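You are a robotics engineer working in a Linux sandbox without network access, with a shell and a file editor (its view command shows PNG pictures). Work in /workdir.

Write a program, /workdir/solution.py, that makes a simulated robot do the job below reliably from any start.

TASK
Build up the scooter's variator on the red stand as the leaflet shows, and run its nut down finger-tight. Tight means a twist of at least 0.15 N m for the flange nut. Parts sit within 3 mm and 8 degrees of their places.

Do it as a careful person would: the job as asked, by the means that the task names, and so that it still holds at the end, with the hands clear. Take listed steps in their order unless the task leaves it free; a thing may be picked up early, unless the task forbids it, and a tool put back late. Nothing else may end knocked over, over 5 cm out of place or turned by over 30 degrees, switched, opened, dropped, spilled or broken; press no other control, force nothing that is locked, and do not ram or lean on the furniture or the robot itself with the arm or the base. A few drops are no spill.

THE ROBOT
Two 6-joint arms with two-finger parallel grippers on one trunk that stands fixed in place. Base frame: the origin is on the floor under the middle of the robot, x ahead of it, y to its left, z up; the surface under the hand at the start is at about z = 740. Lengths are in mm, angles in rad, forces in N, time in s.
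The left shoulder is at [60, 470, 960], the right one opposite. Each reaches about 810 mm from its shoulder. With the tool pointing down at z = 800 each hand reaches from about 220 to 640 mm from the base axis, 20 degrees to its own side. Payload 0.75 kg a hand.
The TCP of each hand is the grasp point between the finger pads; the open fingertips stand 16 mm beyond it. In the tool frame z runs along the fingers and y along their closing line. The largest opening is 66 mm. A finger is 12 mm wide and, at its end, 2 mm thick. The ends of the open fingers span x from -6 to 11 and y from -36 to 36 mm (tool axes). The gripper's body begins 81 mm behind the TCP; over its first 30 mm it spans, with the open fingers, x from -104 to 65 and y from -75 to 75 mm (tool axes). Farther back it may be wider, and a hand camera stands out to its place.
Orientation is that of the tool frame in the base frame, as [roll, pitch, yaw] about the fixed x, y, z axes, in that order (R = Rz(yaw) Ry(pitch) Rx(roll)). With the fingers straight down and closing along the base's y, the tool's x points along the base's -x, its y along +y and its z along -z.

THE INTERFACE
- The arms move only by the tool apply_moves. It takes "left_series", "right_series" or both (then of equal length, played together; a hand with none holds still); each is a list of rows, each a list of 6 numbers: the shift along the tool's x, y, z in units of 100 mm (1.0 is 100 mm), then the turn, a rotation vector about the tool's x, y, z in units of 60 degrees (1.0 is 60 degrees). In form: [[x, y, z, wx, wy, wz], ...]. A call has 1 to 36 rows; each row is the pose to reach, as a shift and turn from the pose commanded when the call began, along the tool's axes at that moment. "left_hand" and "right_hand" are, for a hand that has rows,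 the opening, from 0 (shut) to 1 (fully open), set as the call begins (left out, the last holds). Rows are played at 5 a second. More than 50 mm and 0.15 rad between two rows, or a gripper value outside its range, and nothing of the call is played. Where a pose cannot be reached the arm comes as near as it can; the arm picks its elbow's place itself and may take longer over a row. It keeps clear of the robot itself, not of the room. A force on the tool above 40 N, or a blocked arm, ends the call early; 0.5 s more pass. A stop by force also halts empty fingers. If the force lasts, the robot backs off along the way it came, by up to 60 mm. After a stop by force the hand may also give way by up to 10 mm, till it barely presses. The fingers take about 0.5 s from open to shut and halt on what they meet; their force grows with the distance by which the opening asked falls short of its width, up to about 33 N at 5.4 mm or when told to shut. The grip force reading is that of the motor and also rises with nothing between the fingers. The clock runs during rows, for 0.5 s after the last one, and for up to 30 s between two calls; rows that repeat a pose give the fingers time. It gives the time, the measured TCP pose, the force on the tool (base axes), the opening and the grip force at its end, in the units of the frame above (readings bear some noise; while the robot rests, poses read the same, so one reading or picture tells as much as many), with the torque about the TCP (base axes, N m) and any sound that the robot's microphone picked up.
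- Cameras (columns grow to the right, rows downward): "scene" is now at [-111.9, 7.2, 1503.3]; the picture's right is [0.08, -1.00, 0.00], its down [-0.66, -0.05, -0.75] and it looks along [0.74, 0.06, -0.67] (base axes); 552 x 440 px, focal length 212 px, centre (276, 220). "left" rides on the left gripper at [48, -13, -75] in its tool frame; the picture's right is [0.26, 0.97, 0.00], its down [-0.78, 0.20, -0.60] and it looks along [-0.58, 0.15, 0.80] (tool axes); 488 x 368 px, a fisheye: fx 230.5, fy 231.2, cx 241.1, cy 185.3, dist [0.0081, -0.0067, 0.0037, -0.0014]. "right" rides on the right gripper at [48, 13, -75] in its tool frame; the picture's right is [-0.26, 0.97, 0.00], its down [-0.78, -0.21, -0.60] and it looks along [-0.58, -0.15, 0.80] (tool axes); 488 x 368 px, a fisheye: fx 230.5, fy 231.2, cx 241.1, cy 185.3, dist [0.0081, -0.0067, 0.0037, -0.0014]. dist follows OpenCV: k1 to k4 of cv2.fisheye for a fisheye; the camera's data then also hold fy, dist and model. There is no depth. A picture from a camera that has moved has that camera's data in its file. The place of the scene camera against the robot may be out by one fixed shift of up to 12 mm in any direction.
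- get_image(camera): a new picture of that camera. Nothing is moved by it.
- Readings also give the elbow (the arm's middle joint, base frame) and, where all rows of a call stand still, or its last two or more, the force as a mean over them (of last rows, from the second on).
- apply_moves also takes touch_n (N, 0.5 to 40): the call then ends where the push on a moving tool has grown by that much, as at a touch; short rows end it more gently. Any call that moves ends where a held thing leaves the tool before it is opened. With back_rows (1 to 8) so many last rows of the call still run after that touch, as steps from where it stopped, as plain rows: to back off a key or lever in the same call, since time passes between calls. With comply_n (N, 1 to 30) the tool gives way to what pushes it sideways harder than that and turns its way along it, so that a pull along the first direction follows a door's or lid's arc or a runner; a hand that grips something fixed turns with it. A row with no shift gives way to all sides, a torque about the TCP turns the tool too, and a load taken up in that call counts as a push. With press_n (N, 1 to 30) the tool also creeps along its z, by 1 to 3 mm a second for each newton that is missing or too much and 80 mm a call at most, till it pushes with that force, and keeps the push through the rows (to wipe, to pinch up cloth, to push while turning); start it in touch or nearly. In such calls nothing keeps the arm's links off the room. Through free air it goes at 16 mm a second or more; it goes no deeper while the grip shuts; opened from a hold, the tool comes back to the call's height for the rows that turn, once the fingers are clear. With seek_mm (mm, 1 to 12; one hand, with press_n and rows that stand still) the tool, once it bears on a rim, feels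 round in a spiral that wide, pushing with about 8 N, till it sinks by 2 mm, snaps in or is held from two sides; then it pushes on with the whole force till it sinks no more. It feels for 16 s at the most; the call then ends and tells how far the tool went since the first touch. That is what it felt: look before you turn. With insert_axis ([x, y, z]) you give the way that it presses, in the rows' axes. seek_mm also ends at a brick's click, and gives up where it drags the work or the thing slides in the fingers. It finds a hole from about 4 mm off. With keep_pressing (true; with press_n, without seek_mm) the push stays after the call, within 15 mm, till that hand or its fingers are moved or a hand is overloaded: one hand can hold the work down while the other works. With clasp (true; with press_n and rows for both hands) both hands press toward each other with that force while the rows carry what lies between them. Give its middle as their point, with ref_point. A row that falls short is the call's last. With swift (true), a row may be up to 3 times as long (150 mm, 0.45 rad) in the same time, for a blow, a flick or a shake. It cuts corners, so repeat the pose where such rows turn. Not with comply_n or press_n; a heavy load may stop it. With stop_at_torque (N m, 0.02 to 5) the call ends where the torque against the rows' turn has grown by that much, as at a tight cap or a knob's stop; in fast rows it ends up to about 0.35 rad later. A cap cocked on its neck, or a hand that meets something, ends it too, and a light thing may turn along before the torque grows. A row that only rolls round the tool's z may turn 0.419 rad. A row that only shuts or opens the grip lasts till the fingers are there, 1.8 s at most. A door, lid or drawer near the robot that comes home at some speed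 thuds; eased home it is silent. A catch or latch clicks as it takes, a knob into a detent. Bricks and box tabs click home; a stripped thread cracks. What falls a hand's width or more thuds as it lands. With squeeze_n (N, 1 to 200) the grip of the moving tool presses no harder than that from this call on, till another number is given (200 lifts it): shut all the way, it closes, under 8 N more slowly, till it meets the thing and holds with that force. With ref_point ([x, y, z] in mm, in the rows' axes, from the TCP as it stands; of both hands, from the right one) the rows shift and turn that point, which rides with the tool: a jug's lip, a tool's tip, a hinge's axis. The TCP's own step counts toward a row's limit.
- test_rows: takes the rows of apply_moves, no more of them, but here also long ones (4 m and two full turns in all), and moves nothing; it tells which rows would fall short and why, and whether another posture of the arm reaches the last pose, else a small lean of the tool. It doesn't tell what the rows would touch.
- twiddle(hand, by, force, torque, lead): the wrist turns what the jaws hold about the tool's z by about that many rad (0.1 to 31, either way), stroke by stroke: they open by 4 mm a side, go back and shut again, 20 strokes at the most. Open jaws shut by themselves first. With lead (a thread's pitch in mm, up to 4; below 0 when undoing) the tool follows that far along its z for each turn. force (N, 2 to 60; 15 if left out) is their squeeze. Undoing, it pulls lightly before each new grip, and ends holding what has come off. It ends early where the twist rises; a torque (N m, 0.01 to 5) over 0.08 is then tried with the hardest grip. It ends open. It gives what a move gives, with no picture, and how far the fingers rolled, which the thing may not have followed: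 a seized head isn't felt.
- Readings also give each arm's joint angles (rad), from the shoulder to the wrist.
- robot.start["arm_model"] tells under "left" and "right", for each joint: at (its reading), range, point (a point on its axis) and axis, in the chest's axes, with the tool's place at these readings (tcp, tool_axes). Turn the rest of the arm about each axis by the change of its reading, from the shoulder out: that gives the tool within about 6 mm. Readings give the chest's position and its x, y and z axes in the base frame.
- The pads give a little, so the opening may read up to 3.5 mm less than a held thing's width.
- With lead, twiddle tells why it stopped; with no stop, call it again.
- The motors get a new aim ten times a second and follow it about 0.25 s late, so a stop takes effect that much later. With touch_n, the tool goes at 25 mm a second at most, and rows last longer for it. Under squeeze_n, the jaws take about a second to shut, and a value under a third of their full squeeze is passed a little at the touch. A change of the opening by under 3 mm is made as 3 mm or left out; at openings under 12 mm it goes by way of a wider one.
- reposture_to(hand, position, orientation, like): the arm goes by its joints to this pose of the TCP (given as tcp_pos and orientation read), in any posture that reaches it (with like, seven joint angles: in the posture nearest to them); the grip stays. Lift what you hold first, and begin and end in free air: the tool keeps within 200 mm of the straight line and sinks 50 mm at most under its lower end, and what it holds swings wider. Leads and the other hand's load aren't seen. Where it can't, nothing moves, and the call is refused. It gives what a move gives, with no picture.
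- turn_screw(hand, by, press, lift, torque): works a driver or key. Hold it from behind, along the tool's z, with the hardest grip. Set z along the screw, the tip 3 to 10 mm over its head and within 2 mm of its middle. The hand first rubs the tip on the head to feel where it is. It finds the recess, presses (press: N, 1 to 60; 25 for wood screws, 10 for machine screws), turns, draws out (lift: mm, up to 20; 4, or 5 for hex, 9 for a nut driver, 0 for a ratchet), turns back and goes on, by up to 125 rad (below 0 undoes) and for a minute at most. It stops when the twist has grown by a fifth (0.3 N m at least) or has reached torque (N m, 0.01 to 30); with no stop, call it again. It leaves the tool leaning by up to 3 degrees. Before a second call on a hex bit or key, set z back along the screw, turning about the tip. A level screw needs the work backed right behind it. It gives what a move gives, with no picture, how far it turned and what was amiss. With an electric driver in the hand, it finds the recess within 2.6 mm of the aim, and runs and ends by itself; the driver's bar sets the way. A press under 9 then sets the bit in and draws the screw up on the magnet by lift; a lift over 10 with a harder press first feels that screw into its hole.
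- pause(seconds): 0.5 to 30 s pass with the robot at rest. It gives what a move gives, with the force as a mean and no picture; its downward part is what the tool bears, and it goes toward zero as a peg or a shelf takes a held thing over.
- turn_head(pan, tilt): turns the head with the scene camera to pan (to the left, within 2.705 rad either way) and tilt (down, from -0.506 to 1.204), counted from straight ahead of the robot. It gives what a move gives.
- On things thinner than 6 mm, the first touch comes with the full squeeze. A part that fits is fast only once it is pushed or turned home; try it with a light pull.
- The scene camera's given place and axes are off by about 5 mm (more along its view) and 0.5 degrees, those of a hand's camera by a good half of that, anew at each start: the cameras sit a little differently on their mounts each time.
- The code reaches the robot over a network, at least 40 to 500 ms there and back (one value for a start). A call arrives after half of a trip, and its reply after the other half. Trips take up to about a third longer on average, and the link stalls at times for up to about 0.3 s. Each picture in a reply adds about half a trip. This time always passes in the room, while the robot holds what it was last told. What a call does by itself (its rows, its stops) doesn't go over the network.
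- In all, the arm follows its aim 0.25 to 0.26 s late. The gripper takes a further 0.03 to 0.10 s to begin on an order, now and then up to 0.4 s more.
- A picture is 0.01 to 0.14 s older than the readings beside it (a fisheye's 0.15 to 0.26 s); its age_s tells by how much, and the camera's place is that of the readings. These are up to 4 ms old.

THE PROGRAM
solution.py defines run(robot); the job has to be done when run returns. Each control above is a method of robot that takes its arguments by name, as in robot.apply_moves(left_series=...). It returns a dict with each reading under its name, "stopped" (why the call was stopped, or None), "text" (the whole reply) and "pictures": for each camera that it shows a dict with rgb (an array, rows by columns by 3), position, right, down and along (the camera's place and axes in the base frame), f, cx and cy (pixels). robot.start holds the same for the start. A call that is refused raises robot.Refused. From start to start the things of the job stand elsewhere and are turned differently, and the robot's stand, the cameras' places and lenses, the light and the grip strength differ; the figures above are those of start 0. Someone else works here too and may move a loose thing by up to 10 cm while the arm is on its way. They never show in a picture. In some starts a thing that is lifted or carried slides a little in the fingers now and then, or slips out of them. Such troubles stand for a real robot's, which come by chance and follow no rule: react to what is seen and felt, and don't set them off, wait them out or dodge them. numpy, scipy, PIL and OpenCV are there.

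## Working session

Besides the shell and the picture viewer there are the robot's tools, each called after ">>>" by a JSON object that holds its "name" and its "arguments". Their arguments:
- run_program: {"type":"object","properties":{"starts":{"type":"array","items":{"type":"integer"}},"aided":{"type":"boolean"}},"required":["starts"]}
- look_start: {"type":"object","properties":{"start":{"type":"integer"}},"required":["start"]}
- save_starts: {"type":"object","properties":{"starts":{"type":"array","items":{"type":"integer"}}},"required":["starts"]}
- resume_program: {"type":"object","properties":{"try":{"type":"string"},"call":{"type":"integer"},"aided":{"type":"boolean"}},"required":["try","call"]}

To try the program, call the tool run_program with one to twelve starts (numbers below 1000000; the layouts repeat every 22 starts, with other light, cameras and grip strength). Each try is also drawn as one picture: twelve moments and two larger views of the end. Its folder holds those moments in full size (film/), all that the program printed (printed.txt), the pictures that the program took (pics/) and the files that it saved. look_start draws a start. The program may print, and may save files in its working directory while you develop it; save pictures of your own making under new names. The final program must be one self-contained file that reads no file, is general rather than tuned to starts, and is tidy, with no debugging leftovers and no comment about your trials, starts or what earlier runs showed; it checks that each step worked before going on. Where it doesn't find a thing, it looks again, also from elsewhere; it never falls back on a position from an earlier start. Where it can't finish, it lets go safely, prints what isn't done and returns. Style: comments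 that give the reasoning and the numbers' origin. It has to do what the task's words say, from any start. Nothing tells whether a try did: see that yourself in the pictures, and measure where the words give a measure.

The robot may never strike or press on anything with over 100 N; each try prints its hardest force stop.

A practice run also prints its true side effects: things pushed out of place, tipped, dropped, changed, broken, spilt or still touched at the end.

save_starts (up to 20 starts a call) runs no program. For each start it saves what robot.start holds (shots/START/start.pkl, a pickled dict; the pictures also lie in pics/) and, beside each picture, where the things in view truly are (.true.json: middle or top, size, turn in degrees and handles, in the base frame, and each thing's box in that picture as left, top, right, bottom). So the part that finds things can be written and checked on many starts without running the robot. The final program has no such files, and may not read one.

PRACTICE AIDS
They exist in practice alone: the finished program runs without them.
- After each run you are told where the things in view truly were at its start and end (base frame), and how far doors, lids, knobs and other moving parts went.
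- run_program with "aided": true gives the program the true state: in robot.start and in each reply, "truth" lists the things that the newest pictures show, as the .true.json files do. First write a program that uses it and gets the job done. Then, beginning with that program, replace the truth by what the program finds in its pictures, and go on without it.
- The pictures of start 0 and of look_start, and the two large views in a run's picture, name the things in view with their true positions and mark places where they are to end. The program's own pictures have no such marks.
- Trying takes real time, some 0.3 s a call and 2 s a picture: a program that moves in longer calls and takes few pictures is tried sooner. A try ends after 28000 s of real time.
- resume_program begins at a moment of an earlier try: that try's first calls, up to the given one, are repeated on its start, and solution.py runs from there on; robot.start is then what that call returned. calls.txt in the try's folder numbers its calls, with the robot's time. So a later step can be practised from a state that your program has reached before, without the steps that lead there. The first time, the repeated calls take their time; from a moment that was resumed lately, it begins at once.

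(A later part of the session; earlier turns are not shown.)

```bash
cd /workdir; cat src/f_colour.py src/g_bench.py src/h_find.py
```

```text
# ---------------------------------------------------------------- colours

class Colours:
    """The pixels of a hand camera's picture, sorted by their colour against the bench mat's."""

    def __init__(self, view):
        soft = cv2.GaussianBlur(view.rgb, (0, 0), 0.7)
        logs = np.log(soft + 8)
        red, blue, light = logs[..., 0] - logs[..., 1], logs[..., 2] - logs[..., 1], soft[..., 1]
        rows, columns = np.indices(light.shape)
        uv = np.dstack([columns, rows])
        self.rays = view.ray(uv[::2, ::2])
        self.view = view
        self.open = view.inside(uv, 2) & ~self.covered(view.screens, 2)
        # The mat is the only large blue thing; ratios to it cancel the camera's colour cast.
        bluish = self.open & (blue - red > 0.2) & (light > 60)
        if bluish.sum() > 3000 or view.arm.mat is None:
            view.arm.mat = [np.median(c[bluish]) for c in (red, blue, light)]
        red, blue, light = red - view.arm.mat[0], blue - view.arm.mat[1], light / view.arm.mat[2]
        self.light = light
        # Measured (red, blue) against the mat: wood (0.38, -0.4), rollers and brass (0.45, -0.8
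        # to -1.4; in a glare 0.25, -0.5), slides (-0.3, -0.7), the stand's foot (1.2, -0.1) and
        # steel (0.2, -0.07).
        self.mat = self.open & (red < 0.1) & (blue > -0.15) & (light > 0.35)
        self.wood = self.open & (red > 0.29) & (red < 0.62) & (blue < -0.27) & (blue > -0.66)
        self.masks = {
            "yellow": (red > 0.15) & (blue < np.minimum(-0.08 - 1.5 * red, -0.45)) & (light > 0.2),
            "green": (red < 0.1) & (blue < -0.22) & (red + blue < -0.42),
            "grey": (red > 0.1) & (red < 0.31) & (blue > -0.22) & (blue < 0.1),
            "red": (red > 0.75) & (blue > -0.4) & (light > 0.15)}
        for mask in self.masks.values():
            mask &= self.open

    def among(self, solids):
        """This picture, for fitting a part that these solids may partly hide."""
        colours = copy.copy(self)
        colours.view = copy.copy(self.view)
        colours.view.screens = self.view.screens + solids
        return colours

    def covered(self, solids, grow=0):
        """The pixels behind which some solids lie, and so many pixels round them."""
        hit = np.isfinite(self.view.reach(self.rays.reshape(-1, 3), solids))
        hit = np.kron(hit.reshape(self.rays.shape[:2]), np.ones((2, 2), np.uint8))
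        return cv2.dilate(hit, np.ones((2 * grow + 1,) * 2, np.uint8)) > 0

    def blobs(self, mask, z):
        """Each patch of a mask: its middle at height z, its area there (mm2), its pixels."""
        count, labels, stats, centres = cv2.connectedComponentsWithStats(mask.astype(np.uint8))
        for i in range(1, count):
            if stats[i, cv2.CC_STAT_AREA] >= 12:
                p = self.view.on_level(centres[i], z)
                scale = norm(p - self.view.eye) / self.view.f[0]
                yield p, stats[i, cv2.CC_STAT_AREA] * scale ** 2, labels == i


# ---------------------------------------------------------------- the bench and what is on it

BOARD = TABLE + 9  # top of the two parts boards
CLOTH = TABLE + 45  # folds of the duster
CELL = 3.0
GRID = np.mgrid[230:800:CELL, -600:600:CELL].transpose(1, 2, 0)
COLOUR = {"boss": "grey", "plate": "grey", "roller": "yellow", "nut": "yellow", "slide": "green"}
LUMP = Shape(3.0)  # stands in for a small thing that has not been looked at closely
LUMP.tube(0, 14, -12, 12)


class Part:
    def __init__(self, colour, T, kind=None):
        self.colour, self.T, self.kind = colour, T, kind
        self.failures = self.laid = 0

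    @property
    def p(self):
        return self.T[:3, 3]

    @property
    def solid(self):
        return SHAPES.get(self.kind, LUMP), self.T


@functools.lru_cache(None)
def gripper_points(opening):
    """Points on the gripper (tool frame) and the room each needs beyond the fingertips'."""
    points = []
    for back in 0, 2, 4.5, 8, 12, 17, 24, 32, 41, 51, 62, 77:
        xs = np.linspace(-1.2 - 0.36 * back, 8.5 + 0.21 * back + 6 * (back > 55), 5)
        ys = opening / 2 + np.linspace(0.08 * back, min(2.8 + 0.42 * back, 27), 3)
        points += itertools.product(xs, np.r_[ys, -ys], [15.7 - back])
    # The body as the task gives it, the camera in front of it and the wrist behind it.
    points += itertools.product(np.linspace(-104, 65, 13), np.linspace(-75, 75, 11), [-81])
    points += itertools.product(np.linspace(-104, 65, 7), np.linspace(-75, 75, 7), [-111])
    points += itertools.product((35, 48, 61), (-28, -14, 0, 14, 28), [-68])
    points = np.r_[np.array(points), ring(50, -140, 16), ring(50, -175, 16)]
    return points, np.clip((8 - points[:, 2]) / 20, 0, 4)


class Bench:
    def __init__(self):
        self.stand = None
        self.fitted = []  # (kind, pose in the stand's frame) of what is already built in
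        self.parts = []
        self.heights = np.full(GRID.shape[:2], TABLE)
        self.fixtures = []  # the leaflet, once it is seen
        self.decoys = []  # places where something looked like a steel part only from afar

    def floor(self, points):
        cell = np.round((np.asarray(points)[..., :2] - GRID[0, 0]) / CELL).astype(int)
        cell = np.clip(cell, 0, np.array(self.heights.shape) - 1)
        return self.heights[cell[..., 0], cell[..., 1]]

    def from_stud(self, p):
        return np.inf if self.stand is None else norm((p - self.stand[:3, 3])[:2])

    def seats(self, kind):
        return [T for other, T in self.fitted if other == kind]

    def floors(self, p, radius):
        """The levels that a thing at p may be resting on."""
        if self.from_stud(p) < RIM:  # the plate, or else the pulley's floor and its walls
            return TABLE + np.array([55.5] if self.seats("plate") else [31, 38])
        levels = np.minimum(self.floor(p + ring(radius, 0, 12)), BOARD)
        on_foot = self.stand is not None and np.abs(carry(inv(self.stand), p)[:2]).max() < 70
        return np.unique(np.r_[levels, [TABLE + 11] * bool(on_foot)])

    def assembly(self):
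        if self.stand is None:
            return []
        return [(STAND, self.stand)] + [(SHAPES[kind], self.stand @ T) for kind, T in self.fitted]

    def solids(self, but=None):
        return self.fixtures + self.assembly() + [p.solid for p in self.parts if p is not but]

    def room(self, points, margins, solids):
        """The least distance of some points from everything, less their margins."""
        floor = self.floor(points)
        # Pegs and rails stand up to 8 mm over the boards; only fingertips are let that low.
        room = points[:, 2] - floor - 2 * margins * (floor == BOARD)
        for shape, T in solids:
            near = np.flatnonzero(((points - T[:3, 3]) ** 2).sum(1) < (shape.radius + 25) ** 2)
            if len(near):
                room[near] = np.minimum(room[near], shape.distance(carry(inv(T), points[near])))
        return (room - margins).min()

    def clearance(self, tool, opening, solids=None, held=None):
        points, margins = gripper_points(round(opening))
        if held:
            corners = carry(held[1], held[0].corners)
            points, margins = np.r_[points, corners], np.r_[margins, np.zeros(len(corners))]
        return self.room(carry(tool, points), margins, self.solids() if solids is None else solids)

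    def chart(self, pictures):
        """Map the boards and the duster from pictures sorted by colour."""
        cells = np.dstack([GRID, np.full(GRID.shape[:2], BOARD)])
        mat, wood, cloth = np.zeros((3, *GRID.shape[:2]))
        for colours in pictures:
            view = colours.view
            uv = view.pixel(cells).astype(np.float32)
            near = np.linalg.norm(cells - view.eye, axis=-1) < 420
            free = ~colours.covered(self.fixtures + self.assembly(), 2)
            yellow = np.zeros_like(free)
            for _, area, pixels in colours.blobs(colours.masks["yellow"], BOARD):
                if area > 1800:  # more than three rollers side by side
                    yellow |= pixels
            for votes, mask in (mat, colours.mat), (wood, colours.wood), (cloth, yellow):
                votes += near * cv2.remap((mask & free).astype(np.uint8), uv, None, cv2.INTER_NEAREST)
        self.heights[:] = TABLE
        for votes, height in (wood - mat - cloth, BOARD), (cloth - mat - wood, CLOTH):
            mask = ndimage.binary_opening(votes > 0, iterations=2).astype(np.uint8)
            for outline in cv2.findContours(mask, cv2.RETR_EXTERNAL, cv2.CHAIN_APPROX_SIMPLE)[0]:
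                # Parts leave holes in a board's picture, but a board is convex.
                outline = cv2.convexHull(outline) if height == BOARD else outline
                if cv2.contourArea(outline) * CELL ** 2 > 1500:
                    cv2.fillPoly(self.heights, [outline], height)

    def find_leaflet(self, pictures):
        """The leaflet stands on the front edge of the one large pale patch behind the stand."""
        edge = []
        for colours in pictures:
            paper = colours.masks["grey"] & (colours.light > 1.0) & ~colours.covered(self.assembly(), 3)
            for _, area, pixels in colours.blobs(ndimage.binary_opening(paper, iterations=2), TABLE):
                x, y, _ = colours.view.on_level(np.argwhere(pixels)[:, ::-1], TABLE).T
                for strip in range(-450, 450, 10):
                    near = x[(np.abs(y - strip) < 5) & (x > 560) & (x < 850)]
                    if area > 20000 and len(near) > 5:
                        edge.append((near.min(), strip))
        if len(edge) > 20:
            x, y = np.array(edge).T
            front = np.percentile(x, 8)
            ends = np.percentile(y[x < front + 40], [1, 99]) + [-12, 12]
            leaflet = Shape(3.0)  # it leans back by more than 1 in 4
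            leaflet.block([(x, y, z) for y in ends for x, z in ((0, 0), (75, 300), (150, 0))])
            self.fixtures = [(leaflet, shift(front, 0, TABLE))]
            print("leaflet", front, ends)  #D

    def in_bounds(self, p):
        return (GRID[0, 0, 0] < p[0] < 780 and abs(p[1]) < 540
                and (self.floor(p + ring(8, 0, 6)) < CLOTH).all())


# ---------------------------------------------------------------- finding things in pictures

# The ways each part can rest: which of its own directions points up, and how many quarter
# turns it is from the way it goes in.
RESTS = {"boss": [((0, 0, 1), 0), ((1, 0, 0), 1)],
         "roller": [((1, 0, 0), 0), ((0, 0, 1), 1)],
         "plate": [((0, 0, 1), 0)],
         "nut": [((0, 0, 1), 0), ((0, 1, 0.2), 1), ((0, 0, -1), 2)],
         "slide": [((0, 0, 1), 0), ((1, 0, 0), 1), ((-1, 0, 0), 1), ((0, 1, 0), 1),
                   ((0, -1, 0), 1), ((0, 0, -1), 2)]}
# The turn about its own z after which a part looks the same.
SYMMETRY = {"boss": 0, "roller": 0, "plate": 120 * DEG, "nut": 60 * DEG, "slide": 2 * PI}


def upright(up):
    """The least turn that makes this direction point up."""
    up = unit(up)
    axis = np.cross(up, UP) if abs(up[2]) < 0.9999 else np.array([1.0, 0, 0])
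    return turn(unit(axis) * np.arccos(np.clip(up[2], -1, 1)))


def attitudes(kind, ups, step):
    """All the different looks of a part with one of these directions up, step apart."""
    for up in ups:
        if abs(unit(up)[2]) > 0.9999:
            period = SYMMETRY[kind]
        else:
            period = PI if SYMMETRY[kind] == 0 and up[2] == 0 else 2 * PI
        for yaw in np.arange(0, period + 1e-6 - step / 2 * (period > 0), step):
            yield rz(yaw) @ upright(up)


def askew(kind):
    """Directions that may point up when a part leans on something."""
    if SYMMETRY[kind] == 0:
        return [(np.sin(a), 0, np.cos(a)) for a in np.radians([22, 45, 68])]
    if kind == "slide":
        return [up for up in itertools.product((-1, 0, 1), repeat=3) if np.abs(up).sum() > 1]
    tilts = [11] if kind == "plate" else [22, 45]
    turns = np.arange(0, SYMMETRY[kind] - 0.01, 30 * DEG)
    return [(np.sin(a) * np.cos(b), np.sin(a) * np.sin(b), np.cos(a))
            for a in np.radians(tilts) for b in turns]


def foot(shape, T):
    """How far a posed shape reaches below its origin."""
    return -(shape.corners @ T[2, :3]).min()


def overlap(colours, kind, T):
    """The share of the part's outline, and of the band round it, that has the right colour."""
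    if kind == "boss":  # it mirrors whatever is round it
        return 1.0
    view, shape = colours.view, SHAPES[kind]
    uv = view.pixel(carry(T, shape.corners))
    low = np.maximum(uv.min(0).astype(int) - 4, 0)
    high = np.minimum(uv.max(0).astype(int) + 6, view.rgb.shape[1::-1])
    if (high - low < 3).any():
        return 0.0
    window = np.s_[low[1]:high[1], low[0]:high[0]]
    rays = view.ray(np.dstack(np.mgrid[window][::-1]).reshape(-1, 2))
    hit = view.reach(rays, [(shape, T)]) < view.reach(rays, view.screens)
    hit = hit.reshape(high[::-1] - low[::-1])
    hit, mask = map(ndimage.binary_fill_holes, (hit, colours.masks[COLOUR[kind]][window]))
    counted = ndimage.binary_dilation(hit, iterations=4) & colours.open[window]
    return (hit & mask & counted).sum() / (((hit | mask) & counted).sum() + 10)


def refit(colours, kind, T, prior, spans=(4, 3, 3, 2, 2)):
    """The fit near T, with a score from 0 to 1 for edges and colour together."""
    fit = fit_edges([colours.view], SHAPES[kind], T, prior, spans)
    fit.kind = kind
    fit.score = fit.agree * overlap(colours, kind, fit.T) * min(fit.count / 30, 1)
    return fit


def hypotheses(colours, kind, uv, floors, ups, loose, keep=6):
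    """The best fits of a part that shows at pixel uv and touches one of these floors."""
    view, shape = colours.view, SHAPES[kind]
    found = []
    for R in attitudes(kind, ups, 8 * DEG if kind == "plate" else 20 * DEG):
        for floor in floors:
            z = floor + foot(shape, R)
            T = pose(view.on_level(uv, z)) @ R
            # A patch's middle is off the part's by up to half the part's size.
            angle = (0.7 if kind == "boss" else 0.3) * shape.radius / norm(T[:3, 3] - view.eye)
            T, score = sweep(view, shape, T, angle, max(1.5, angle * view.f[0] / 6))
            found.append((score, pose(view.on_level(view.pixel(T[:3, 3]), z), T[:3, :3])))
    found.sort(key=lambda item: -item[0])
    prior = spread((5, 5, 4), (12, 12, 15)) if loose else spread((5, 5, 1.2), (2, 2, 15))
    spans = (6, 5, 4, 3, 2, 2) if loose else (4, 3, 3, 2, 2)
    return [refit(colours, kind, T, prior, spans) for _, T in found[:keep]]


def recognise(colours, kinds, p, bench, thorough=True):
    """What lies at p, and how: fits, best first."""
    uv, fits = colours.view.pixel(p), []
    for kind in kinds:
        floors = bench.floors(p, SHAPES[kind].radius + 3)
        fits += hypotheses(colours, kind, uv, floors, [up for up, _ in RESTS[kind]], kind == "plate")
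    if thorough and (len(floors) > 1 or max(fit.score for fit in fits) < 0.6):
        for kind in kinds:
            for fit in hypotheses(colours, kind, uv, floors[:1] + 2, askew(kind), True):
                fit.score *= 1 if kind == "plate" else 0.92  # the freer fit must earn its place
                fits.append(fit)
    return sorted(fits, key=lambda fit: -fit.score)


def track(colours, kind, T, mm=4.0):
    """The fit of a part that lies within so many millimetres of T, at the same height."""
    view = colours.view
    found = sweep(view, SHAPES[kind], T, mm / norm(T[:3, 3] - view.eye), 1.5)[0]
    T = pose(view.on_level(view.pixel(found[:3, 3]), T[2, 3]), T[:3, :3])
    return refit(colours, kind, T, spread((3, 3, 1.2), (2.5, 2.5, 8)))


def cross_check(pictures, fit):
    """A fit made good in several pictures at once, which also tells its height."""
    joint = fit_edges([colours.view for colours in pictures], SHAPES[fit.kind], fit.T,
                      spread(3, (4, 4, 8)), (5, 4, 3, 3, 2))
    # From one picture to the next the camera's pose errs by about 0.7 mm.
    joint.kind, joint.score = fit.kind, np.mean([
        refit(colours, fit.kind, joint.T, spread(0.7, 1.5), (3, 2, 2)).score for colours in pictures])
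    return joint


def alike(a, b):
    """Whether two fits show the same part lying the same way in the same place."""
    if a.kind != b.kind or norm((a.T - b.T)[:3, 3]) > 5:
        return False
    turns = [gap(a.T @ spin, b.T)[3:] for spin in lookalikes(a.kind)]
    return min(map(norm, turns)) < 25 * DEG


def lookalikes(kind):
    """The turns that leave a part as it was (every 15 degrees, for a round one)."""
    if SYMMETRY[kind]:
        return [rz(a) for a in np.arange(0, 2 * PI - 0.01, SYMMETRY[kind])]
    return [rz(a) @ rx(flip) for a in np.radians(range(0, 360, 15)) for flip in (0, PI)]


def distinct(fits, most=3):
    """The best fits that differ from each other."""
    kept = []
    for fit in sorted(fits, key=lambda fit: -fit.score):
        if len(kept) < most and not any(alike(fit, other) for other in kept):
            kept.append(fit)
    return kept


def resting(view, fit, bench):
    """A fit's pose as the grasps need it: not sunk into the bench, and a round part's x level."""
    T, shape = fit.T, SHAPES[fit.kind]
    # Blur makes a small part look smaller, and so up to 4 mm farther away.
    lowest = bench.floors(T[:3, 3], shape.radius + 3)[0] - 1 + foot(shape, T)
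    if 0 < lowest - T[2, 3] < 5:
        T = pose(view.on_level(view.pixel(T[:3, 3]), lowest), T[:3, :3])
    return levelled(fit.kind, T)


def levelled(kind, T):
    if SYMMETRY[kind] or abs(T[2, 2]) > 0.97:
        return T
    x = unit(np.cross(UP, T[:3, 2]))
    return pose(T[:3, 3], np.c_[x, np.cross(T[:3, 2], x), T[:3, 2]])


def patches(colours, bench, colour, but=None):
    """The patches of a colour that nothing known accounts for: middle, area, and if it is whole."""
    view = colours.view
    # Nothing on the stand or the plate is yellow or green, so a stray part shows on them too.
    bare = [LUMP] + [STAND, SHAPES["plate"]] * (colour != "grey")
    known = [solid for solid in bench.solids(but) if solid[0] not in bare]
    mask = colours.masks[colour] & ~colours.covered(known, 3)
    # Grey also arises where wood and mat blur together, but only a pixel or two wide.
    if colour == "grey":
        mask = cv2.morphologyEx(mask.astype(np.uint8), cv2.MORPH_OPEN, np.ones((3, 3), np.uint8))
    cut = ndimage.binary_dilation(~colours.open, iterations=2)
    for p, area, pixels in colours.blobs(mask, BOARD + 4):
        ray, length = unit(p - view.eye), norm(p - view.eye)
        nearer = min(view.reach(ray[None], bench.assembly())[0] - 8, length)
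        p, area = view.eye + nearer * ray, area * (nearer / length) ** 2
        if area > 90 and bench.in_bounds(p) and nearer < 400:
            yield p, area, not (pixels & cut).any()


def note_small_parts(pictures, bench):
    """List the yellow and green things, each where its nearest picture shows it."""
    for colour in "yellow", "green":
        seen = [(norm(p - colours.view.eye), p, colours.view) for colours in pictures
                for p, area, whole in patches(colours, bench, colour) if whole and area < 1800]
        for distance, p, view in sorted(seen, key=lambda item: item[0]):
            if all(norm(np.cross(part.p - view.eye, unit(p - view.eye))) > 11 + 0.02 * distance
                   for part in bench.parts if part.colour == colour):
                if bench.from_stud(p) > RIM:
                    p = view.on_level(view.pixel(p), min(bench.floor(p), BOARD) + 8)
                bench.parts.append(Part(colour, pose(p)))


def forget_missing(colours, bench):
    """Strike off the yellow and green things that a close picture ought to show, and does not."""
    view = colours.view
    for part in list(bench.parts):
        points = part.p + np.r_[ring(4, 0, 6), ring(9, 0, 12)]
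        if part.colour != "grey" and norm(part.p - view.eye) < 230 \
                and view.sees(points, bench.solids(part)).all():
            u, v = view.pixel(points).round().astype(int).T
            if colours.open[v, u].all() and not colours.masks[part.colour][v, u].any():
                print("  forgetting", part.kind or part.colour, part.p, "in view", view.index)  #D
                bench.parts.remove(part)


def note_steel_part(pictures, bench, kind):
    """The plate and the boss are grey like much else, so their edges have to show as well."""
    least, most = (3000, 14000) if kind == "plate" else (90, 1800)
    seen = [(norm(p - colours.view.eye) + 150 * (not whole), p, colours) for colours in pictures
            for p, area, whole in patches(colours, bench, "grey") if least < area < most]
    tried, best = [], (0.25, None)
    for _, p, colours in sorted(seen, key=lambda item: item[0]):
        if sum(norm(p - other) < 25 for other in tried) >= 2 or best[0] > 0.55:
            continue
        tried.append(p)
        for fit in recognise(colours, [kind], p, bench, kind == "plate")[:2]:
            views = [c.view for c in pictures if norm(c.view.eye - p) < 380
                     and c.view.sees(fit.T[None, :3, 3], bench.assembly())[0]]
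            support = sorted(sweep(view, SHAPES[kind], fit.T, 0.012, 1.5)[1] for view in views)
            score = np.sqrt(fit.score * max(sum(support[-3:]), 0) / 3)
            score *= 0.6 ** sum(norm(fit.T[:3, 3] - decoy) < 25 for decoy in bench.decoys)
            print("  ", kind, P6(fit.T), "%.2f %.2f" % (fit.score, score), np.round(support, 2).tolist())  #D
            best = max(best, (score, fit.T), key=lambda item: item[0])
    if best[1] is not None:
        bench.parts.append(Part("grey", best[1], kind))


def sight_stand(view, T, screens=(), search=0.0):
    """Fit the stand near T; search is how far (rad) it may be off in the picture."""
    view = copy.copy(view)
    view.screens = view.screens + list(screens)
    if not search:
        return fit_edges([view], STAND, T, spread(3, 1.5), (4, 3, 2, 2))
    away = T[:3, 3] - view.eye
    starts = [sweep(view, STAND, pose(farther * search * away) @ T @ rz(a * search), search)
              for a in (-0.5, 0, 0.5) for farther in (-0.3, 0, 0.3)]
    starts.sort(key=lambda item: -item[1])
    return max((fit_edges([view], STAND, T, spread(15, 5), (6, 4, 4, 3, 3, 2, 2, 2))
                for T, _ in starts[:3]), key=lambda fit: fit.agree)


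def discover_stand(colours):
    """The stand's pose from one picture, but for half a turn; None if it does not show."""
    view = colours.view
    red = np.concatenate([np.zeros((0, 2))] + [
        np.argwhere(pixels)[:, ::-1] for p, area, pixels in colours.blobs(colours.masks["red"], TABLE + 11)
        if area > 300 and 250 < p[0] < 720 and abs(p[1]) < 400])
    if len(red) < 150:
        return None
    corners = view.on_level(red, TABLE + 11)[:, :2]
    middle = (np.percentile(corners, 1, 0) + np.percentile(corners, 99, 0)) / 2
    T = shift(*middle, TABLE)
    # Before the arm is calibrated, the bench may seem over a centimetre higher or lower.
    for step, blur in (6, 2.5), (2, 1.2):
        grid = np.mgrid[-13:14, -13:14, -2:3].reshape(3, -1).T * [step, step, 0.8 * step + 2]
        poses = [shift(*d) @ T for d in grid]
        T = poses[likeness(view, ROUND, poses, blur).argmax()]
    T = fit_edges([view], ROUND, T, spread(10, 3), (4, 4, 3, 3)).T
    turns = sorted(((likeness(view, STAND, [T @ rz(a)], 1.5)[0], a)
                    for a in np.radians(range(0, 180, 3))), reverse=True)
    return max((fit_edges([view], STAND, T @ rz(a), spread(10, 4)) for _, a in turns[:4]),
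               key=lambda fit: fit.agree)
```

```bash
cd /workdir; cat src/i_grasp.py; cat devhook.py build.py edit.py res.py
```

```text
# ---------------------------------------------------------------- choosing grasps

PAD = np.array([3.0, 0, 11])  # the spot of the pads that is laid on a part (tool frame)
# Where each part belongs, in the stand's frame.
SEATS = {"boss": [shift(z=33)],
         "roller": [T @ shift(33.7, 0, 41) @ rx(PI / 2) for T in CHANNELS],
         "plate": [T @ shift(z=59) for T in RIBS],
         "slide": [T @ shift(50, 0, 57.3) for T in RIBS],
         "nut": [shift(z=72)]}
# How far the tool may lean (degrees) as it builds a part in, and how high over the seat it starts.
LEAN = {"boss": 21, "roller": 36, "plate": 11, "slide": 11, "nut": 3}
ENTRY = {"boss": 78, "roller": 30, "plate": 38, "slide": 18, "nut": 25}


def lean(T):
    return np.arccos(np.clip(-T[2, 2], -1, 1)) / DEG


def pinches(kind):
    """Closing direction, point between the pads, width, and whether it serves to build in."""
    x, y, z = np.eye(3)
    across = ring(1, 0, 24)[:12]
    return {"boss": [(a, h * z, 22, h != 0) for a in across for h in (12, 0, -12)],
            "roller": [(z, 0 * z, 15, True)] + [(a, 0 * z, 20, False) for a in across],
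            "plate": [(a, 3.5 * z, 30, True) for a in across],
            "nut": [(a, 2.2 * z, 19, True) for a in across[2::4]],
            "slide": [(y, 5 * z, 20, True), (x, 2 * z, 12, False), (z, 0 * z, 18.8, False)],
            "stand": [(a, 50 * z, 12, False) for a in across]}[kind]


class Grasp:
    """The tool's pose T in the part's frame, and the part's width there."""

    def __init__(self, T, width, builds):
        self.T, self.width, self.builds = T, width, builds

    def holds(self, opening):
        """Whether fingers that halted at this opening have the part; the pads give up to 3.5 mm."""
        return self.width - 4.5 < opening < self.width + 2.5


@functools.lru_cache(None)
def grasps(kind):
    found = []
    for closing, point, width, builds in pinches(kind):
        first = -UP if closing[2] == 0 else np.array([1.0, 0, 0])
        for y, angle in itertools.product((closing, -closing), range(0, 360, 5)):
            T = pose(point, np.c_[np.cross(y, first), y, first]) @ ry(angle * DEG)
            # The nut has to lie on the tool's axis, which is what the wrist turns about.
            T = T @ pose(-PAD * [kind != "nut", 1, 1])
            # The boss is built in by the end that is nearer to the hand.
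            found.append(Grasp(T, width, builds and (kind != "boss" or T[2, 2] * point[2] < 0)))
    return found


def turns_needed(kind, up):
    """How many quarter turns a part with this direction up is from the way it goes in."""
    if SYMMETRY[kind] == 0:
        up = np.array([norm(up[:2]), 0, abs(up[2])])
    return max(RESTS[kind], key=lambda rest: unit(rest[0]) @ up)[1] if kind != "nut" else \
        round(np.arccos(np.clip(up[2], -1, 1)) / (PI / 2))


def posture_cost(arm, T, lift):
    """The awkwardness of a tool pose that is also needed so much higher; inf if out of reach."""
    q = arm.joints(T, 0.03)
    if q is None or arm.joints(shift(z=lift) @ T) is None:
        return np.inf
    wrist = T[:3, 3] - WRIST * T[:3, 2]
    if norm((wrist - SHOULDER[arm.hand])[:2]) < 190:  # the arm would fold onto itself
        return np.inf
    spare = np.minimum(q - LOWEST, HIGHEST - q)
    return 40 * np.maximum(0.3 - spare, 0).sum() + 1.5 * abs(q[5])


def room_cost(room):
    """Under 2.5 mm of room costs more and more; a little less than none is a mere brush."""
    return 3 * max(2.5 - room, 0) ** 2 if room > -4 else np.inf


class Planner:
    """Chooses how to take a part, and where it then goes: to its seat, or to a better place."""

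    def __init__(self, bench, arms):
        self.bench, self.arms = bench, arms
        self.shunned = []  # places where a part could not be set down

    def free_seats(self, kind):
        return [T for T in SEATS[kind]
                if all(norm((T - taken)[:3, 3]) > 15 for taken in self.bench.seats(kind))]

    def seating(self, arm, kind, grasp, solids):
        """The cost of building a part in with this grasp, and its best pose on the stand."""
        options = []
        for seat, spin in itertools.product(self.free_seats(kind), lookalikes(kind)):
            T = self.bench.stand @ seat @ spin @ grasp.T
            if lean(T) < LEAN[kind]:
                cost = posture_cost(arm, T, ENTRY[kind]) + 0.5 * lean(T)
                options.append((cost, seat @ spin, T))
        best = np.inf, None
        for cost, seat, T in sorted(options, key=lambda option: option[0]):
            if cost >= best[0]:
                break
            cost += room_cost(self.bench.clearance(shift(z=2.5) @ T, grasp.width + 4, solids))
            best = min(best, (cost, seat), key=lambda option: option[0])
        return best

    def spots(self, arm, part, keep_clear=()):
        """Bare places on the mat where the hand has room and reaches down upright, best first."""
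        size = SHAPES[part.kind].radius
        others = [(T[:2, 3], 95 if shape is STAND else shape.radius)
                  for shape, T in self.bench.solids(part)[len(self.bench.fixtures):]]
        others += [(p, 95) for p in keep_clear] + [(p, 10) for p in self.shunned]
        found = []
        for x, y in itertools.product(range(290, 480, 15), range(120, 470, 15)):
            p = np.array([x, arm.side * y, TABLE])
            if norm((p - SHOULDER[arm.hand])[:2]) < 530 and x - size > 245 \
                    and self.bench.floor(p + ring(size + 15, 0, 16)).max() == TABLE:
                room = min([norm(p[:2] - other) - r - size for other, r in others] + [70])
                if room > 22:
                    found.append((0.1 * abs(x - 330) + 0.04 * abs(y - 270) - 0.6 * room, p))
        found.sort(key=lambda item: item[0])
        apart = []
        for _, p in found:
            if len(apart) < 5 and all(norm(p - other) > 40 for other in apart):
                apart.append(p)
        return apart

    def layings(self, kind, grasp):
        """Attitudes in which this grasp can set a part down: cost, turns left, attitude."""
        closing, approach = grasp.T[:3, 1], grasp.T[:3, 2]
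        ups = [unit(up) for up, _ in RESTS[kind]]
        if SYMMETRY[kind] == 0:
            side = np.cross(closing, UP) if abs(closing[2]) < 0.7 else approach * [1, 1, 0]
            ups = [UP, -UP, unit(side), -unit(side)]
        for up in ups:
            if abs(up @ closing) < 0.26 and up @ approach < -0.45:
                R = upright(up)
                angle = lean(R @ grasp.T)
                # Let go up to 12 degrees askew, a part rights itself, and the hand leans less.
                for less in (0, 6, 12) if angle > 25 else (0,):
                    tipped = turn(unit(np.cross((R @ grasp.T)[:3, 2], -UP)) * less * DEG) @ R
                    yield 0.3 * angle + 0.6 * less, turns_needed(kind, up), tipped

    def laying(self, arm, part, grasp, spots, solids):
        """The cost of setting a part down with this grasp, and its best pose on the mat."""
        best = np.inf, None
        for cost, turns, R in sorted(self.layings(part.kind, grasp), key=lambda o: o[0] + 100 * o[1]):
            height = UP * foot(SHAPES[part.kind], R)
            for (rank, p), yaw in itertools.product(enumerate(spots), range(0, 360, 20)):
                T = pose(p + height) @ rz(yaw * DEG) @ R
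                total = cost + 100 * turns + 2 * rank
                if total < best[0]:
                    total += posture_cost(arm, T @ grasp.T, 35)
                if total < best[0] and turns == 1 and SYMMETRY[part.kind]:
                    # The grasp that is to stand it up will have to lean in from its top.
                    onward = pose(T[:3, 3]) @ rz(heading(T[:, 2])) @ ry(50 * DEG) @ DOWN
                    total += sum(min(posture_cost(arm, onward @ rz(a), 30), 20) for a in (0, PI))
                if total < best[0]:
                    total += room_cost(self.bench.clearance(T @ grasp.T, grasp.width + 10, solids))
                best = min(best, (total, T), key=lambda option: option[0])
        return best

    def picks(self, kind, T):
        """The grasps of a part at T that an arm reaches, cheapest first."""
        found = []
        for grasp in grasps(kind):
            tool = T @ grasp.T
            slant = np.arcsin(min(abs(tool[2, 1]), 1)) / DEG
            if lean(tool) < 56 and slant < 46:
                for arm in self.arms:
                    cost = posture_cost(arm, tool, 30) + 0.3 * lean(tool) + 0.6 * slant
                    if cost < np.inf and arm.joints(tool @ shift(z=-30)) is not None:
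                        found.append((cost, arm, grasp))
        return sorted(found, key=lambda item: item[0])

    def fit_in(self, T, grasp, solids):
        """The cost of getting the fingers round a part, the grasp as it fits, and the opening."""
        best = np.inf, None, None
        for back, play in itertools.product((0, 1.5, 3), (12, 7)):
            cost = 2.5 * back + 12 - play
            if cost < best[0]:
                shorter = Grasp(grasp.T @ shift(z=-back), grasp.width, grasp.builds)
                cost += room_cost(min(self.bench.clearance(T @ shorter.T @ shift(z=-away),
                                                           grasp.width + play, solids)
                                      for away in (0, 15)))
                best = min(best, (cost, shorter, grasp.width + play), key=lambda option: option[0])
        return best

    def plan(self, part, build=True, keep_clear=()):
        """Arm, grasp, opening, and whether the part can go straight to its seat; or None."""
        solids = self.bench.solids(part)
        spots = {arm: self.spots(arm, part, keep_clear) for arm in self.arms}
        turns = turns_needed(part.kind, part.T[2, :3])
        best = np.inf, None
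        picks = self.picks(part.kind, part.T)
        for direct in (True, False) if build and turns == 0 else (False,):
            for cost, arm, grasp in picks:
                if direct and not grasp.builds:
                    continue
                least = 0 if direct else 60 + min(
                    [c + 100 * left for c, left, _ in self.layings(part.kind, grasp)] + [np.inf])
                if cost + least >= best[0]:
                    continue
                more, grasp, opening = self.fit_in(part.T, grasp, solids)
                if cost + more + least >= best[0]:
                    continue
                if direct:
                    more += self.seating(arm, part.kind, grasp, solids)[0]
                else:
                    more += 60 + self.laying(arm, part, grasp, spots[arm], solids)[0]
                best = min(best, (cost + more, (arm, grasp, opening, direct)), key=lambda o: o[0])
        print("plan %s cost %.0f" % (part.kind, best[0]), best[1] and (best[1][0].hand, best[1][1].width, "lean %.0f" % lean(part.T @ best[1][1].T), best[1][2], best[1][3]))  #D
        return best[1]
import pickle as _pk, os as _os
np.set_printoptions(suppress=True, linewidth=200, precision=1)
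_VIEWS=[]; _LAST={}
def dev_view(v):
    v.index=len(_VIEWS); _VIEWS.append(v); v.truth=_LAST.get('truth'); v.call=_LAST.get('n')
def dev_dump(job=None,name='views.pkl'):
    out=[]
    for v in _VIEWS:
        held=None
        if v.held: held=([k for k,s in SHAPES.items() if s is v.held[0]][0],v.held[1])
        out.append(dict(pic=v.picture,hand=v.arm.hand,read=v.read,width=v.width,held=held,T=v.T,tool=v.tool,marks=getattr(v,'marks',[]),offset=v.arm.offset,flange=v.arm.flange,mount=v.arm.mount,told=v.arm.told_mount,truth=v.truth,call=v.call))
    _pk.dump(out,open(name,'wb'))
def dev_mark(v,kind,T,label=''):
    if not hasattr(v,'marks'): v.marks=[]
    v.marks.append((kind,inv(v.T)@T,label))
def P6(T):
    return '[%.1f %.1f %.1f | z %.2f %.2f %.2f yaw %.1f]'%(*T[:3,3],*T[:3,2],heading(T[:,0])/DEG)
def D6(d):
    return '(%.1f %.1f %.1f | %.1f %.1f %.1f)'%(*d[:3],*(d[3:]/DEG))
class Counter:
    def __init__(s,r,n=0): s.__dict__.update(r=r,n=n)
    def __getattr__(s,k):
        a=getattr(s.r,k)
        if k in('start','Refused') or not callable(a): return a
        def f(*x,**y):
            s.__dict__['n']+=1
            r=a(*x,**y); _LAST.update(truth=r.get('truth'),n=s.n)
            return r
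        return f
def _shape_state(s): return s.__dict__
def dev_save(w,name,**extra):
    st=dict(n=w.robot.n,goal=w.goal,stay=w.stay,sweeps=w.sweeps,extra=extra,
      arms=[{k:v for k,v in a.__dict__.items() if k not in('robot','reply','held')} for a in w.arms],
      bench={k:v for k,v in w.bench.__dict__.items() if k not in('parts','fixtures')},
      parts=[dict(p.__dict__) for p in w.bench.parts],fixtures=[(s.__dict__,T) for s,T in w.bench.fixtures],
      sightings=[dict(s.__dict__,arm=s.arm.hand) for s in w.sightings])
    _pk.dump(st,open(name+'.ck','wb')); print('CHECKPOINT',name,'call',w.robot.n,'cpu %.0f'%__import__('time').process_time())
def _make(cls,d):
    o=cls.__new__(cls); o.__dict__.update(d); return o
def dev_load(cls,robot,path):
    st=_pk.load(open(path,'rb')); w=cls.__new__(cls); w.robot=robot=Counter(robot,st['n']); w.stay=st['stay']; w.sweeps=st.get('sweeps',1); w.carried=None
    w.arms=[_make(Arm,dict(d,robot=robot,held=None)) for d in st['arms']]
    for a in w.arms:
        if a.hand+'_tcp_pos' in robot.start: a.note(robot.start)
    w.bench=_make(Bench,st['bench']); w.bench.parts=[_make(Part,d) for d in st['parts']]; w.bench.fixtures=[(_make(Shape,d),T) for d,T in st['fixtures']]
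    w.sightings=[_make(Sighting,dict(d,arm=w.arms[HANDS.index(d['arm'])])) for d in st['sightings']]
    w.planner=Planner(w.bench,w.arms); w.goal=st.get("goal"); w.extra=st['extra']
    return w
import sys,glob,re
args=sys.argv[1:]; final='--final' in args
text=''.join(open(f).read() for f in sorted(glob.glob('/workdir/src/*.py')))
if final:
    text=''.join(l for l in text.splitlines(True) if not l.rstrip().endswith('#D'))
else:
    text+='\n\n'+open('/workdir/devhook.py').read()
    for f in args: text+='\n\n'+open(f).read()
open('/workdir/solution.py','w').write(text)
compile(text,'solution.py','exec')
def sub(path, old, new):
    path='/workdir/src/'+path+'.py'
    s=open(path).read()
    assert s.count(old)==1, (path, old, s.count(old))
    open(path,'w').write(s.replace(old,new))
def between(path, start, end, new):
    path='/workdir/src/'+path+'.py'
    s=open(path).read()
    assert s.count(start)==1, (path, start, s.count(start))
    i=s.index(start); j=s.index(end,i+1) if end else len(s)
    open(path,'w').write(s[:i]+new+s[j:])
import sys,subprocess,pickle
run,ck=sys.argv[1:3]
open('/workdir/exp/_res.py','w').write("""
_Fitter=Fitter
def Fitter(robot):
    w=dev_load(_Fitter,robot.r,'/workdir/runs/%s/%s.ck'); w.get_to_know=lambda:None
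    do=w.do_step
    def step(kind,count):
        order=[k for k,_ in STEPS]; last=max([order.index(k) for k,_ in w.bench.fitted]+[0])
        if order.index(kind)>=last: do(kind,count)
    w.do_step=step
    return w
"""%(run,ck))
subprocess.run(['python3','/workdir/build.py','/workdir/exp/_res.py']+sys.argv[3:])
print([l for l in open('/workdir/runs/%s/printed.txt'%run) if l.startswith('CHECKPOINT '+ck+' ')])
```

```bash
cd /workdir; cat src/j_job.py
```

```text
# ---------------------------------------------------------------- the job

class Worker:
    """Moves the arms about the bench and keeps the picture of the bench up to date."""

    def __init__(self, robot):
        self.robot = robot
        self.arms = [Arm(robot, hand) for hand in HANDS]
        self.bench = Bench()
        self.planner = Planner(self.bench, self.arms)
        self.sightings, self.stay, self.sweeps = [], 0, 0
        self.carried = None  # the part last taken, with its grasp

    # ------------------------------------------------------------ getting about

    def raised(self, arm, q, z):
        """The posture with the tool at least at height z, drawn in where the reach demands."""
        T = arm.at(q)
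        inward = unit((SHOULDER[arm.hand] - T[:3, 3]) * [1, 1, 0])
        for back in range(0, 200, 4):
            higher = arm.joints(pose(inward * back + UP * max(z - T[2, 3], 0)) @ T, -0.07)
            if higher is not None:
                return higher
        return q

    def route(self, arm, goal, opening):
        """Up, across by the joints and down again, as low as leaves 14 mm of room."""
        solids, opening = self.bench.solids(), max(opening, arm.width)

        def room(q):
            return self.bench.clearance(arm.at(q), opening, solids, arm.held)

        def between(a, b):
            n = int(np.abs((b - a) * [28, 28, 20, 10, 10, 7.5]).max()) + 1  # about 20 mm apart
            return [a + (b - a) * (i + 1) / n for i in range(n)]

        ends = arm.tool[2, 3], arm.at(goal)[2, 3]
        tight = min(room(arm.q), room(goal)) - 1
        best = (-np.inf, None)
        for z in [min(ends)] + list(np.arange(max(ends), max(max(ends), 960) + 1, 20)):
            a, b = self.raised(arm, arm.q, z), self.raised(arm, goal, z)
            lifts, across = between(arm.q, a) + between(b, goal), between(a, b)
            spare = min(min(map(room, across)) - 14, min(map(room, lifts)) - min(tight, 5))
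            if spare > best[0]:
                best = spare, [a, b, goal]
            if spare >= 0:
                break
        return best[1]

    def travel(self, arm, T, opening=None):
        goal = arm.joints(T)
        if goal is None:
            raise Trouble("a pose is out of reach")
        for other in self.arms:
            if other is not arm and norm((other.tool - T)[:2, 3]) < 380:
                self.park(other)
        for _ in range(3):
            if not arm.follow(self.route(arm, goal, opening or 0), opening=opening):
                arm.glide(shift(z=20) @ arm.tool)
            elif norm((arm.tool - T)[:3, 3]) < 25:
                print("   arrived", D6(gap(arm.tool, T))) if norm((arm.tool - T)[:3, 3]) > 6 else None  #D
                return
            print("   short", D6(gap(arm.tool, T)), arm.read, goal)  #D
        raise Trouble("the arm does not get to where it was sent")

    def park(self, arm):
        home = shift(300, arm.side * 440, 960) @ DOWN
        if norm((arm.tool - home)[:3, 3]) > 40:
            arm.follow(self.route(arm, arm.joints(home), 0))

    def viewpoint(self, arm, p, distance, lean=10, swing=0, off=15):
        """A free pose from which p shows, so many degrees from the tool's axis, before the fingers."""
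        sight = turn(unit(np.cross(UP, -arm.mount[:3, 3])) * off * DEG)[:3, 2]
        outward = heading(p - SHOULDER[arm.hand])
        solids = self.bench.solids()
        options = itertools.product((0, 30, 70), range(0, 60, 10), (0, 25, -25, 60, -60))
        for farther, more, aside in sorted(options, key=lambda o: o[0] + o[1] + abs(o[2]) / 2):
            T = rz(outward + (swing + aside) * DEG) @ ry(-(lean + more) * DEG) @ DOWN
            T = pose(p - carry(T, arm.mount[:3, 3] + (distance + farther) * sight)) @ T
            if arm.joints(T, 0.05) is not None and self.bench.clearance(T, 66, solids, arm.held) > 12:
                eye = carry(T, arm.mount[:3, 3])
                sightline = eye + np.outer(np.linspace(0, 1 - 25 / distance, 30), p - eye)
                if self.bench.stand is None or self.bench.from_stud(p) < RIM \
                        or self.bench.room(sightline, np.zeros(30), self.bench.assembly()) > 8:
                    return T
        return None

    def view_of(self, arm, p, distance, **options):
        T = self.viewpoint(arm, p, distance, **options)
        if T is None:
            return None
        self.travel(arm, T, opening=None if arm.held else 66)
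        return arm.look()

    # ------------------------------------------------------------ the stand and the calibration

    def fitted_solids(self):
        return self.bench.assembly()[1:]

    def sight(self, view, search=0.0):
        """The stand's pose as this picture shows it, or None; it also serves the calibration."""
        fit = sight_stand(view, self.bench.stand, self.fitted_solids(), search)
        if search > 4 * DEG:  # from far off, the first fit may stop short
            fit = sight_stand(view, fit.T, self.fitted_solids(), 2 * DEG)
        print("  stand in", view.index, view.arm.hand, "%.2f" % fit.agree, fit.count, D6(gap(fit.T, self.bench.stand)))  #D
        dev_mark(view, "stand", fit.T)  #D
        if fit.agree < 0.55 or fit.count < 120:
            return None
        self.sightings.append(Sighting(view, fit, self.stay))
        return fit.T

    def recalibrate(self):
        self.bench.stand = calibrate(self.arms, self.sightings[:16] + self.sightings[16:][-16:])

    def sweep_bench(self):
        """Pictures of all the bench that the arms can reach, each time from other places."""
        views, n = [], self.sweeps
        self.sweeps += 1
        for arm in self.arms:
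            for x, y in (290, 370), (450, 400), (600, 340), (610, 110), (440, 150), (300, 110):
                p = np.array([x + 30 * np.sin(2 * n), arm.side * (y + 40 * np.sin(n)), TABLE])
                views.append(self.view_of(arm, p, 250, lean=5, swing=25 * np.sin(4 * n), off=8))
            self.park(arm)
        return [view for view in views if view]

    def find_stand(self, views):
        """Find the stand, and calibrate both arms on it."""
        fits = [(discover_stand(Colours(view)), view) for view in views]
        fits = [(fit.agree * min(fit.count / 700, 1), fit.T) for fit, _ in fits if fit]
        print("discover", [(round(s, 2), P6(T)) for s, T in fits])  #D
        if not fits or max(score for score, _ in fits) < 0.4:
            return False
        T = max(fits, key=lambda item: item[0])[1]
        self.bench.stand = shift(T[0, 3], T[1, 3], TABLE) @ rz(heading(T[:, 0]))
        # Views that differ in lean and roll tell the wrist's offsets apart.
        close = []
        for arm in self.arms:
            for distance, lean, swing in (190, 0, 75), (190, 35, 0), (190, 0, -75):
                close.append(self.view_of(arm, carry(self.bench.stand, 45 * UP), distance,
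                                          lean=lean, swing=swing, off=5))
            self.park(arm)
        close = self.close_views = [view for view in close if view]
        seen = [(view, self.sight(view, 10 * DEG)) for view in close]
        seen = [(view, T) for view, T in seen if T is not None]
        if {view.arm for view, _ in seen} != set(self.arms):
            self.sightings.clear()
            return False
        marks = [sum(likeness(view, MARKS, [T @ rz(k * PI / 3)], 0.8)[0] for view, T in seen)
                 for k in range(6)]
        print("marks", np.array(marks))  #D
        for sighting in self.sightings:
            sighting.seen = sighting.seen @ rz(np.argmax(marks) * PI / 3)
        self.recalibrate()
        # With the cameras placed better, the fits are made anew, and in the wide views too.
        self.sightings.clear()
        for view in close + views:
            if norm(view.eye - self.bench.stand[:3, 3]) < 340:
                self.sight(view.place(), 3 * DEG)
        self.recalibrate()
        return True

    # ------------------------------------------------------------ the loose parts

    def take_stock(self, views):
        pictures = [Colours(view.place()) for view in views]
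        if not self.bench.fixtures:
            self.bench.find_leaflet(pictures)
        self.bench.chart(pictures)
        for kind in "plate", "boss":
            if not self.bench.seats(kind) and not self.candidates(kind):
                note_steel_part(pictures, self.bench, kind)
        note_small_parts(pictures, self.bench)
        for colours in pictures:
            forget_missing(colours, self.bench)
        print([(p.kind or p.colour, p.p.round().tolist()) for p in self.bench.parts])  #D

    def get_to_know(self):
        for _ in range(3):
            views = self.sweep_bench()
            for arm in self.arms:
                arm.find_fingers([view for view in views if view.arm is arm])
            if self.find_stand([view.place() for view in views]):
                return self.take_stock(views + self.close_views)
        raise Trouble("the red stand was not found")

    def nearer_arm(self, p):
        return min(self.arms, key=lambda arm: norm((p - SHOULDER[arm.hand])[:2]))

    def examine(self, part):
        """Tell from close by what a part is and how it lies. False if it is not there."""
        bench, grey = self.bench, part.colour == "grey"
        kinds = [part.kind] if grey else [kind for kind in COLOUR if COLOUR[kind] == part.colour]
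        arm, size = self.nearer_arm(part.p), SHAPES[kinds[0]].radius
        strayed = bench.from_stud(part.p) < RIM
        around, pictures, fits = [], [], []
        for swing in 0, 65, -65:
            view = self.view_of(arm, part.p, 125 + size, swing=swing)
            if view is None:
                continue
            around.append(Colours(view))
            colours = around[-1].among(bench.assembly() * strayed)
            spots = [view.on_level(view.pixel(p), part.p[2])
                     for p, _, _ in patches(colours, bench, part.colour, part)]
            spots = [p for p in spots if norm(p - part.p) < size + 14] + [part.p] * (grey and strayed)
            if not spots:
                if pictures or strayed:
                    continue
                break
            pictures.append(colours)
            found = recognise(colours, kinds, min(spots, key=lambda p: norm(p - part.p)), bench)
            fits += distinct(found + ([track(colours, part.kind, part.T)] if part.kind else []), 4)
            if len(pictures) > 1:
                fits = [cross_check(pictures, fit) for fit in fits]
            fits = distinct(fits, 4)
            print("  examine", view.index, [(f.kind, "%.2f" % f.score, P6(f.T)) for f in fits[:2]])  #D
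            dev_mark(view, fits[0].kind, fits[0].T, "%.2f" % fits[0].score)  #D
            lead = fits[0].score - max([fit.score for fit in fits[1:]] + [0])
            # Steel mirrors, and near a board's edge the height is open: both need two pictures.
            plain = not grey and not strayed and len(bench.floors(part.p, size + 3)) == 1
            if (fits[0].score > 0.45 and lead > 0.04 if len(pictures) > 1 else
                    fits[0].score > 0.6 and lead > 0.1 and plain):
                break
        bench.parts.remove(part)
        if fits and fits[0].score > 0.25 and all(
                norm((fits[0].T - T)[:3, 3]) > 5 for _, T in bench.assembly()):
            part.kind, part.T = fits[0].kind, resting(pictures[-1].view, fits[0], bench)
            # The same thing may have been listed twice, from two sides.
            bench.parts = [other for other in bench.parts if other.colour != part.colour
                           or norm((other.p - part.p)[:2]) > 11] + [part]
        elif grey:
            bench.decoys.append(part.p)
        for colours in around:
            forget_missing(colours, bench)
        note_small_parts(around[-1:], bench)
        return part in bench.parts

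    def check_hold(self, arm, kind, grasp):
        """Measure how the part sits in the fingers now. Returns the picture that showed it."""
        view = arm.look()
        view.held = None
        colours, shape, expected = Colours(view.place()), SHAPES[kind], view.tool @ inv(grasp.T)
        prior = spread((2.5, 0.8, 2.5), (3, 10, 3), view.tool)

        def best(starts):
            return max((refit(colours, kind, T, prior, (5, 4, 3, 3, 2, 2)) for T in starts),
                       key=lambda fit: fit.score)

        fit = best([expected, sweep(view, shape, expected, 0.05, 1.5)[0]])
        if fit.score < 0.45:  # it may have slid along the pads, or swung between them
            moves = [shift(x, 0, z) @ pose(PAD) @ ry(angle * DEG) @ pose(-PAD)
                     for x in (-4, 0, 4) for z in (0, 5) for angle in (-20, 0, 20)]
            slid = best([view.tool @ move @ inv(grasp.T) for move in moves])
            fit = slid if slid.score > fit.score + 0.1 else fit
        print("  hold", view.index, "w %.1f" % arm.width, "%.2f %.2f %d" % (fit.score, fit.agree, fit.count), D6(gap(inv(view.tool) @ fit.T, inv(grasp.T))))  #D
        dev_mark(view, kind, fit.T, "hold %.2f" % fit.score)  #D
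        if fit.score > 0.3:
            grasp.T = inv(fit.T) @ view.tool
        arm.held = view.held = shape, inv(grasp.T)
        return view.place()

    def take(self, part, arm, grasp, opening):
        """Pick a part up. False if it was no longer where it had been seen, or did not come."""
        strayed = self.bench.from_stud(part.p) < RIM
        lift = max(ENTRY[part.kind] * strayed, 30)
        self.travel(arm, part.T @ grasp.T @ shift(z=-30), opening)
        colours = Colours(arm.look()).among(self.bench.assembly() * strayed)
        fit = track(colours, part.kind, part.T)
        print("  pre-grasp", colours.view.index, "%.2f" % fit.score, D6(gap(fit.T, part.T)))  #D
        dev_mark(colours.view, part.kind, fit.T, "pre %.2f" % fit.score)  #D
        if fit.score > 0.3:
            part.T = fit.T
        elif part.failures < 2:  # a part that stays put but shows badly is taken all the same
            return False
        T = part.T @ grasp.T
        for back in 14, 0:
            arm.glide(T @ shift(z=-back), spacing=5)
            arm.settle(T @ shift(z=-back))
        print("  at grasp", D6(gap(inv(T) @ arm.tool, np.eye(4))))  #D
        # Closing draws the part to the middle, but leaves it as it lay in the other directions.
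        off = inv(T) @ arm.tool
        grasp.T = grasp.T @ shift(off[0, 3], 0, off[2, 3])
        arm.grip(0)
        if grasp.holds(arm.width):
            arm.glide(shift(z=lift) @ T, spacing=6)
            if grasp.holds(arm.width):
                self.bench.parts.remove(part)
                self.carried = part, grasp
                self.check_hold(arm, part.kind, grasp)
                return True
            if arm.width > 4:
                arm.glide(shift(z=3) @ T, spacing=6, free=False)
        print(f"the {part.kind} is not in the fingers as planned")
        self.let_go(arm, max(opening, arm.width + 6))
        return False

    def let_go(self, arm, opening, away=30):
        arm.held = None
        arm.grip(opening)
        arm.withdraw(arm.tool @ shift(z=-away))

    def lay(self, arm, keep_clear=()):
        """Set the held part down on the mat, as near to the way it goes in as can be."""
        part, grasp = self.carried
        spots, solids = self.planner.spots(arm, part, keep_clear), self.bench.solids()
        T = self.planner.laying(arm, part, grasp, spots, solids)[1]
        if not spots:
            raise Trouble(f"there is no place to put the {part.kind}")
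        if T is None:  # it sits askew in the fingers, and has to settle as it will
            T = pose(spots[0]) @ DOWN @ inv(grasp.T)
            T = shift(z=max(foot(SHAPES[part.kind], T) + TABLE - T[2, 3], 17)) @ T
        self.planner.shunned.append(T[:2, 3])  # till the place has proved good
        self.travel(arm, shift(z=22) @ T @ grasp.T)
        self.check_hold(arm, part.kind, grasp)
        arm.glide(shift(z=3) @ T @ grasp.T, spacing=5)
        arm.press(2, 7)
        part.T, part.laid, part.failures = arm.tool @ inv(grasp.T), part.laid + 1, 0
        if part.p[2] - foot(SHAPES[part.kind], part.T) > TABLE + 12:
            raise Trouble(f"the {part.kind} does not get down to the mat")
        self.planner.shunned.pop()
        print("  laid", P6(part.T), "foot %.1f" % (part.p[2] - foot(SHAPES[part.kind], part.T)), "lean %.0f" % lean(arm.tool))  #D
        self.let_go(arm, arm.width + 10)
        self.bench.parts.append(part)

    def clear_away(self, part, keep_clear):
        """Move a part that is in the way to a free place."""
        if part in self.bench.parts and self.examine(part):
            plan = self.planner.plan(part, False, keep_clear)
            if plan and self.take(part, *plan[:3]):
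                self.lay(plan[0], keep_clear)
            else:
                part.failures += 1

    def candidates(self, kind):
        found = [part for part in self.bench.parts
                 if part.kind == kind or part.kind is None and part.colour == COLOUR[kind]]
        return sorted(found, key=lambda part: (part.failures, self.bench.from_stud(part.p) > RIM,
                                               -part.laid, part.kind is None, part.p[0]))

    def fetch(self, kind):
        """Get a part into a hand, held so that it can be built in. Returns arm and grasp."""
        for _ in range(16):
            if not self.candidates(kind):
                raise Trouble(f"no {kind} is in sight")
            part = self.candidates(kind)[0]
            if not self.examine(part) or part.kind != kind:
                continue
            plan = self.planner.plan(part)
            if plan and self.take(part, *plan[:3]):
                arm, grasp, _, direct = plan
                if direct and self.planner.seating(arm, kind, grasp, self.bench.solids())[0] < np.inf:
                    return arm, grasp
                self.lay(arm)
                continue
            part.failures += 1
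            if plan is None and part.failures > 1:  # its neighbours may leave the fingers no room
                for other in [other for other in self.bench.parts if other is not part]:
                    if norm(other.p - part.p) < other.solid[0].radius + part.solid[0].radius + 25:
                        self.clear_away(other, [part.p[:2]])
        raise Trouble(f"the {kind} could not be picked up")
```

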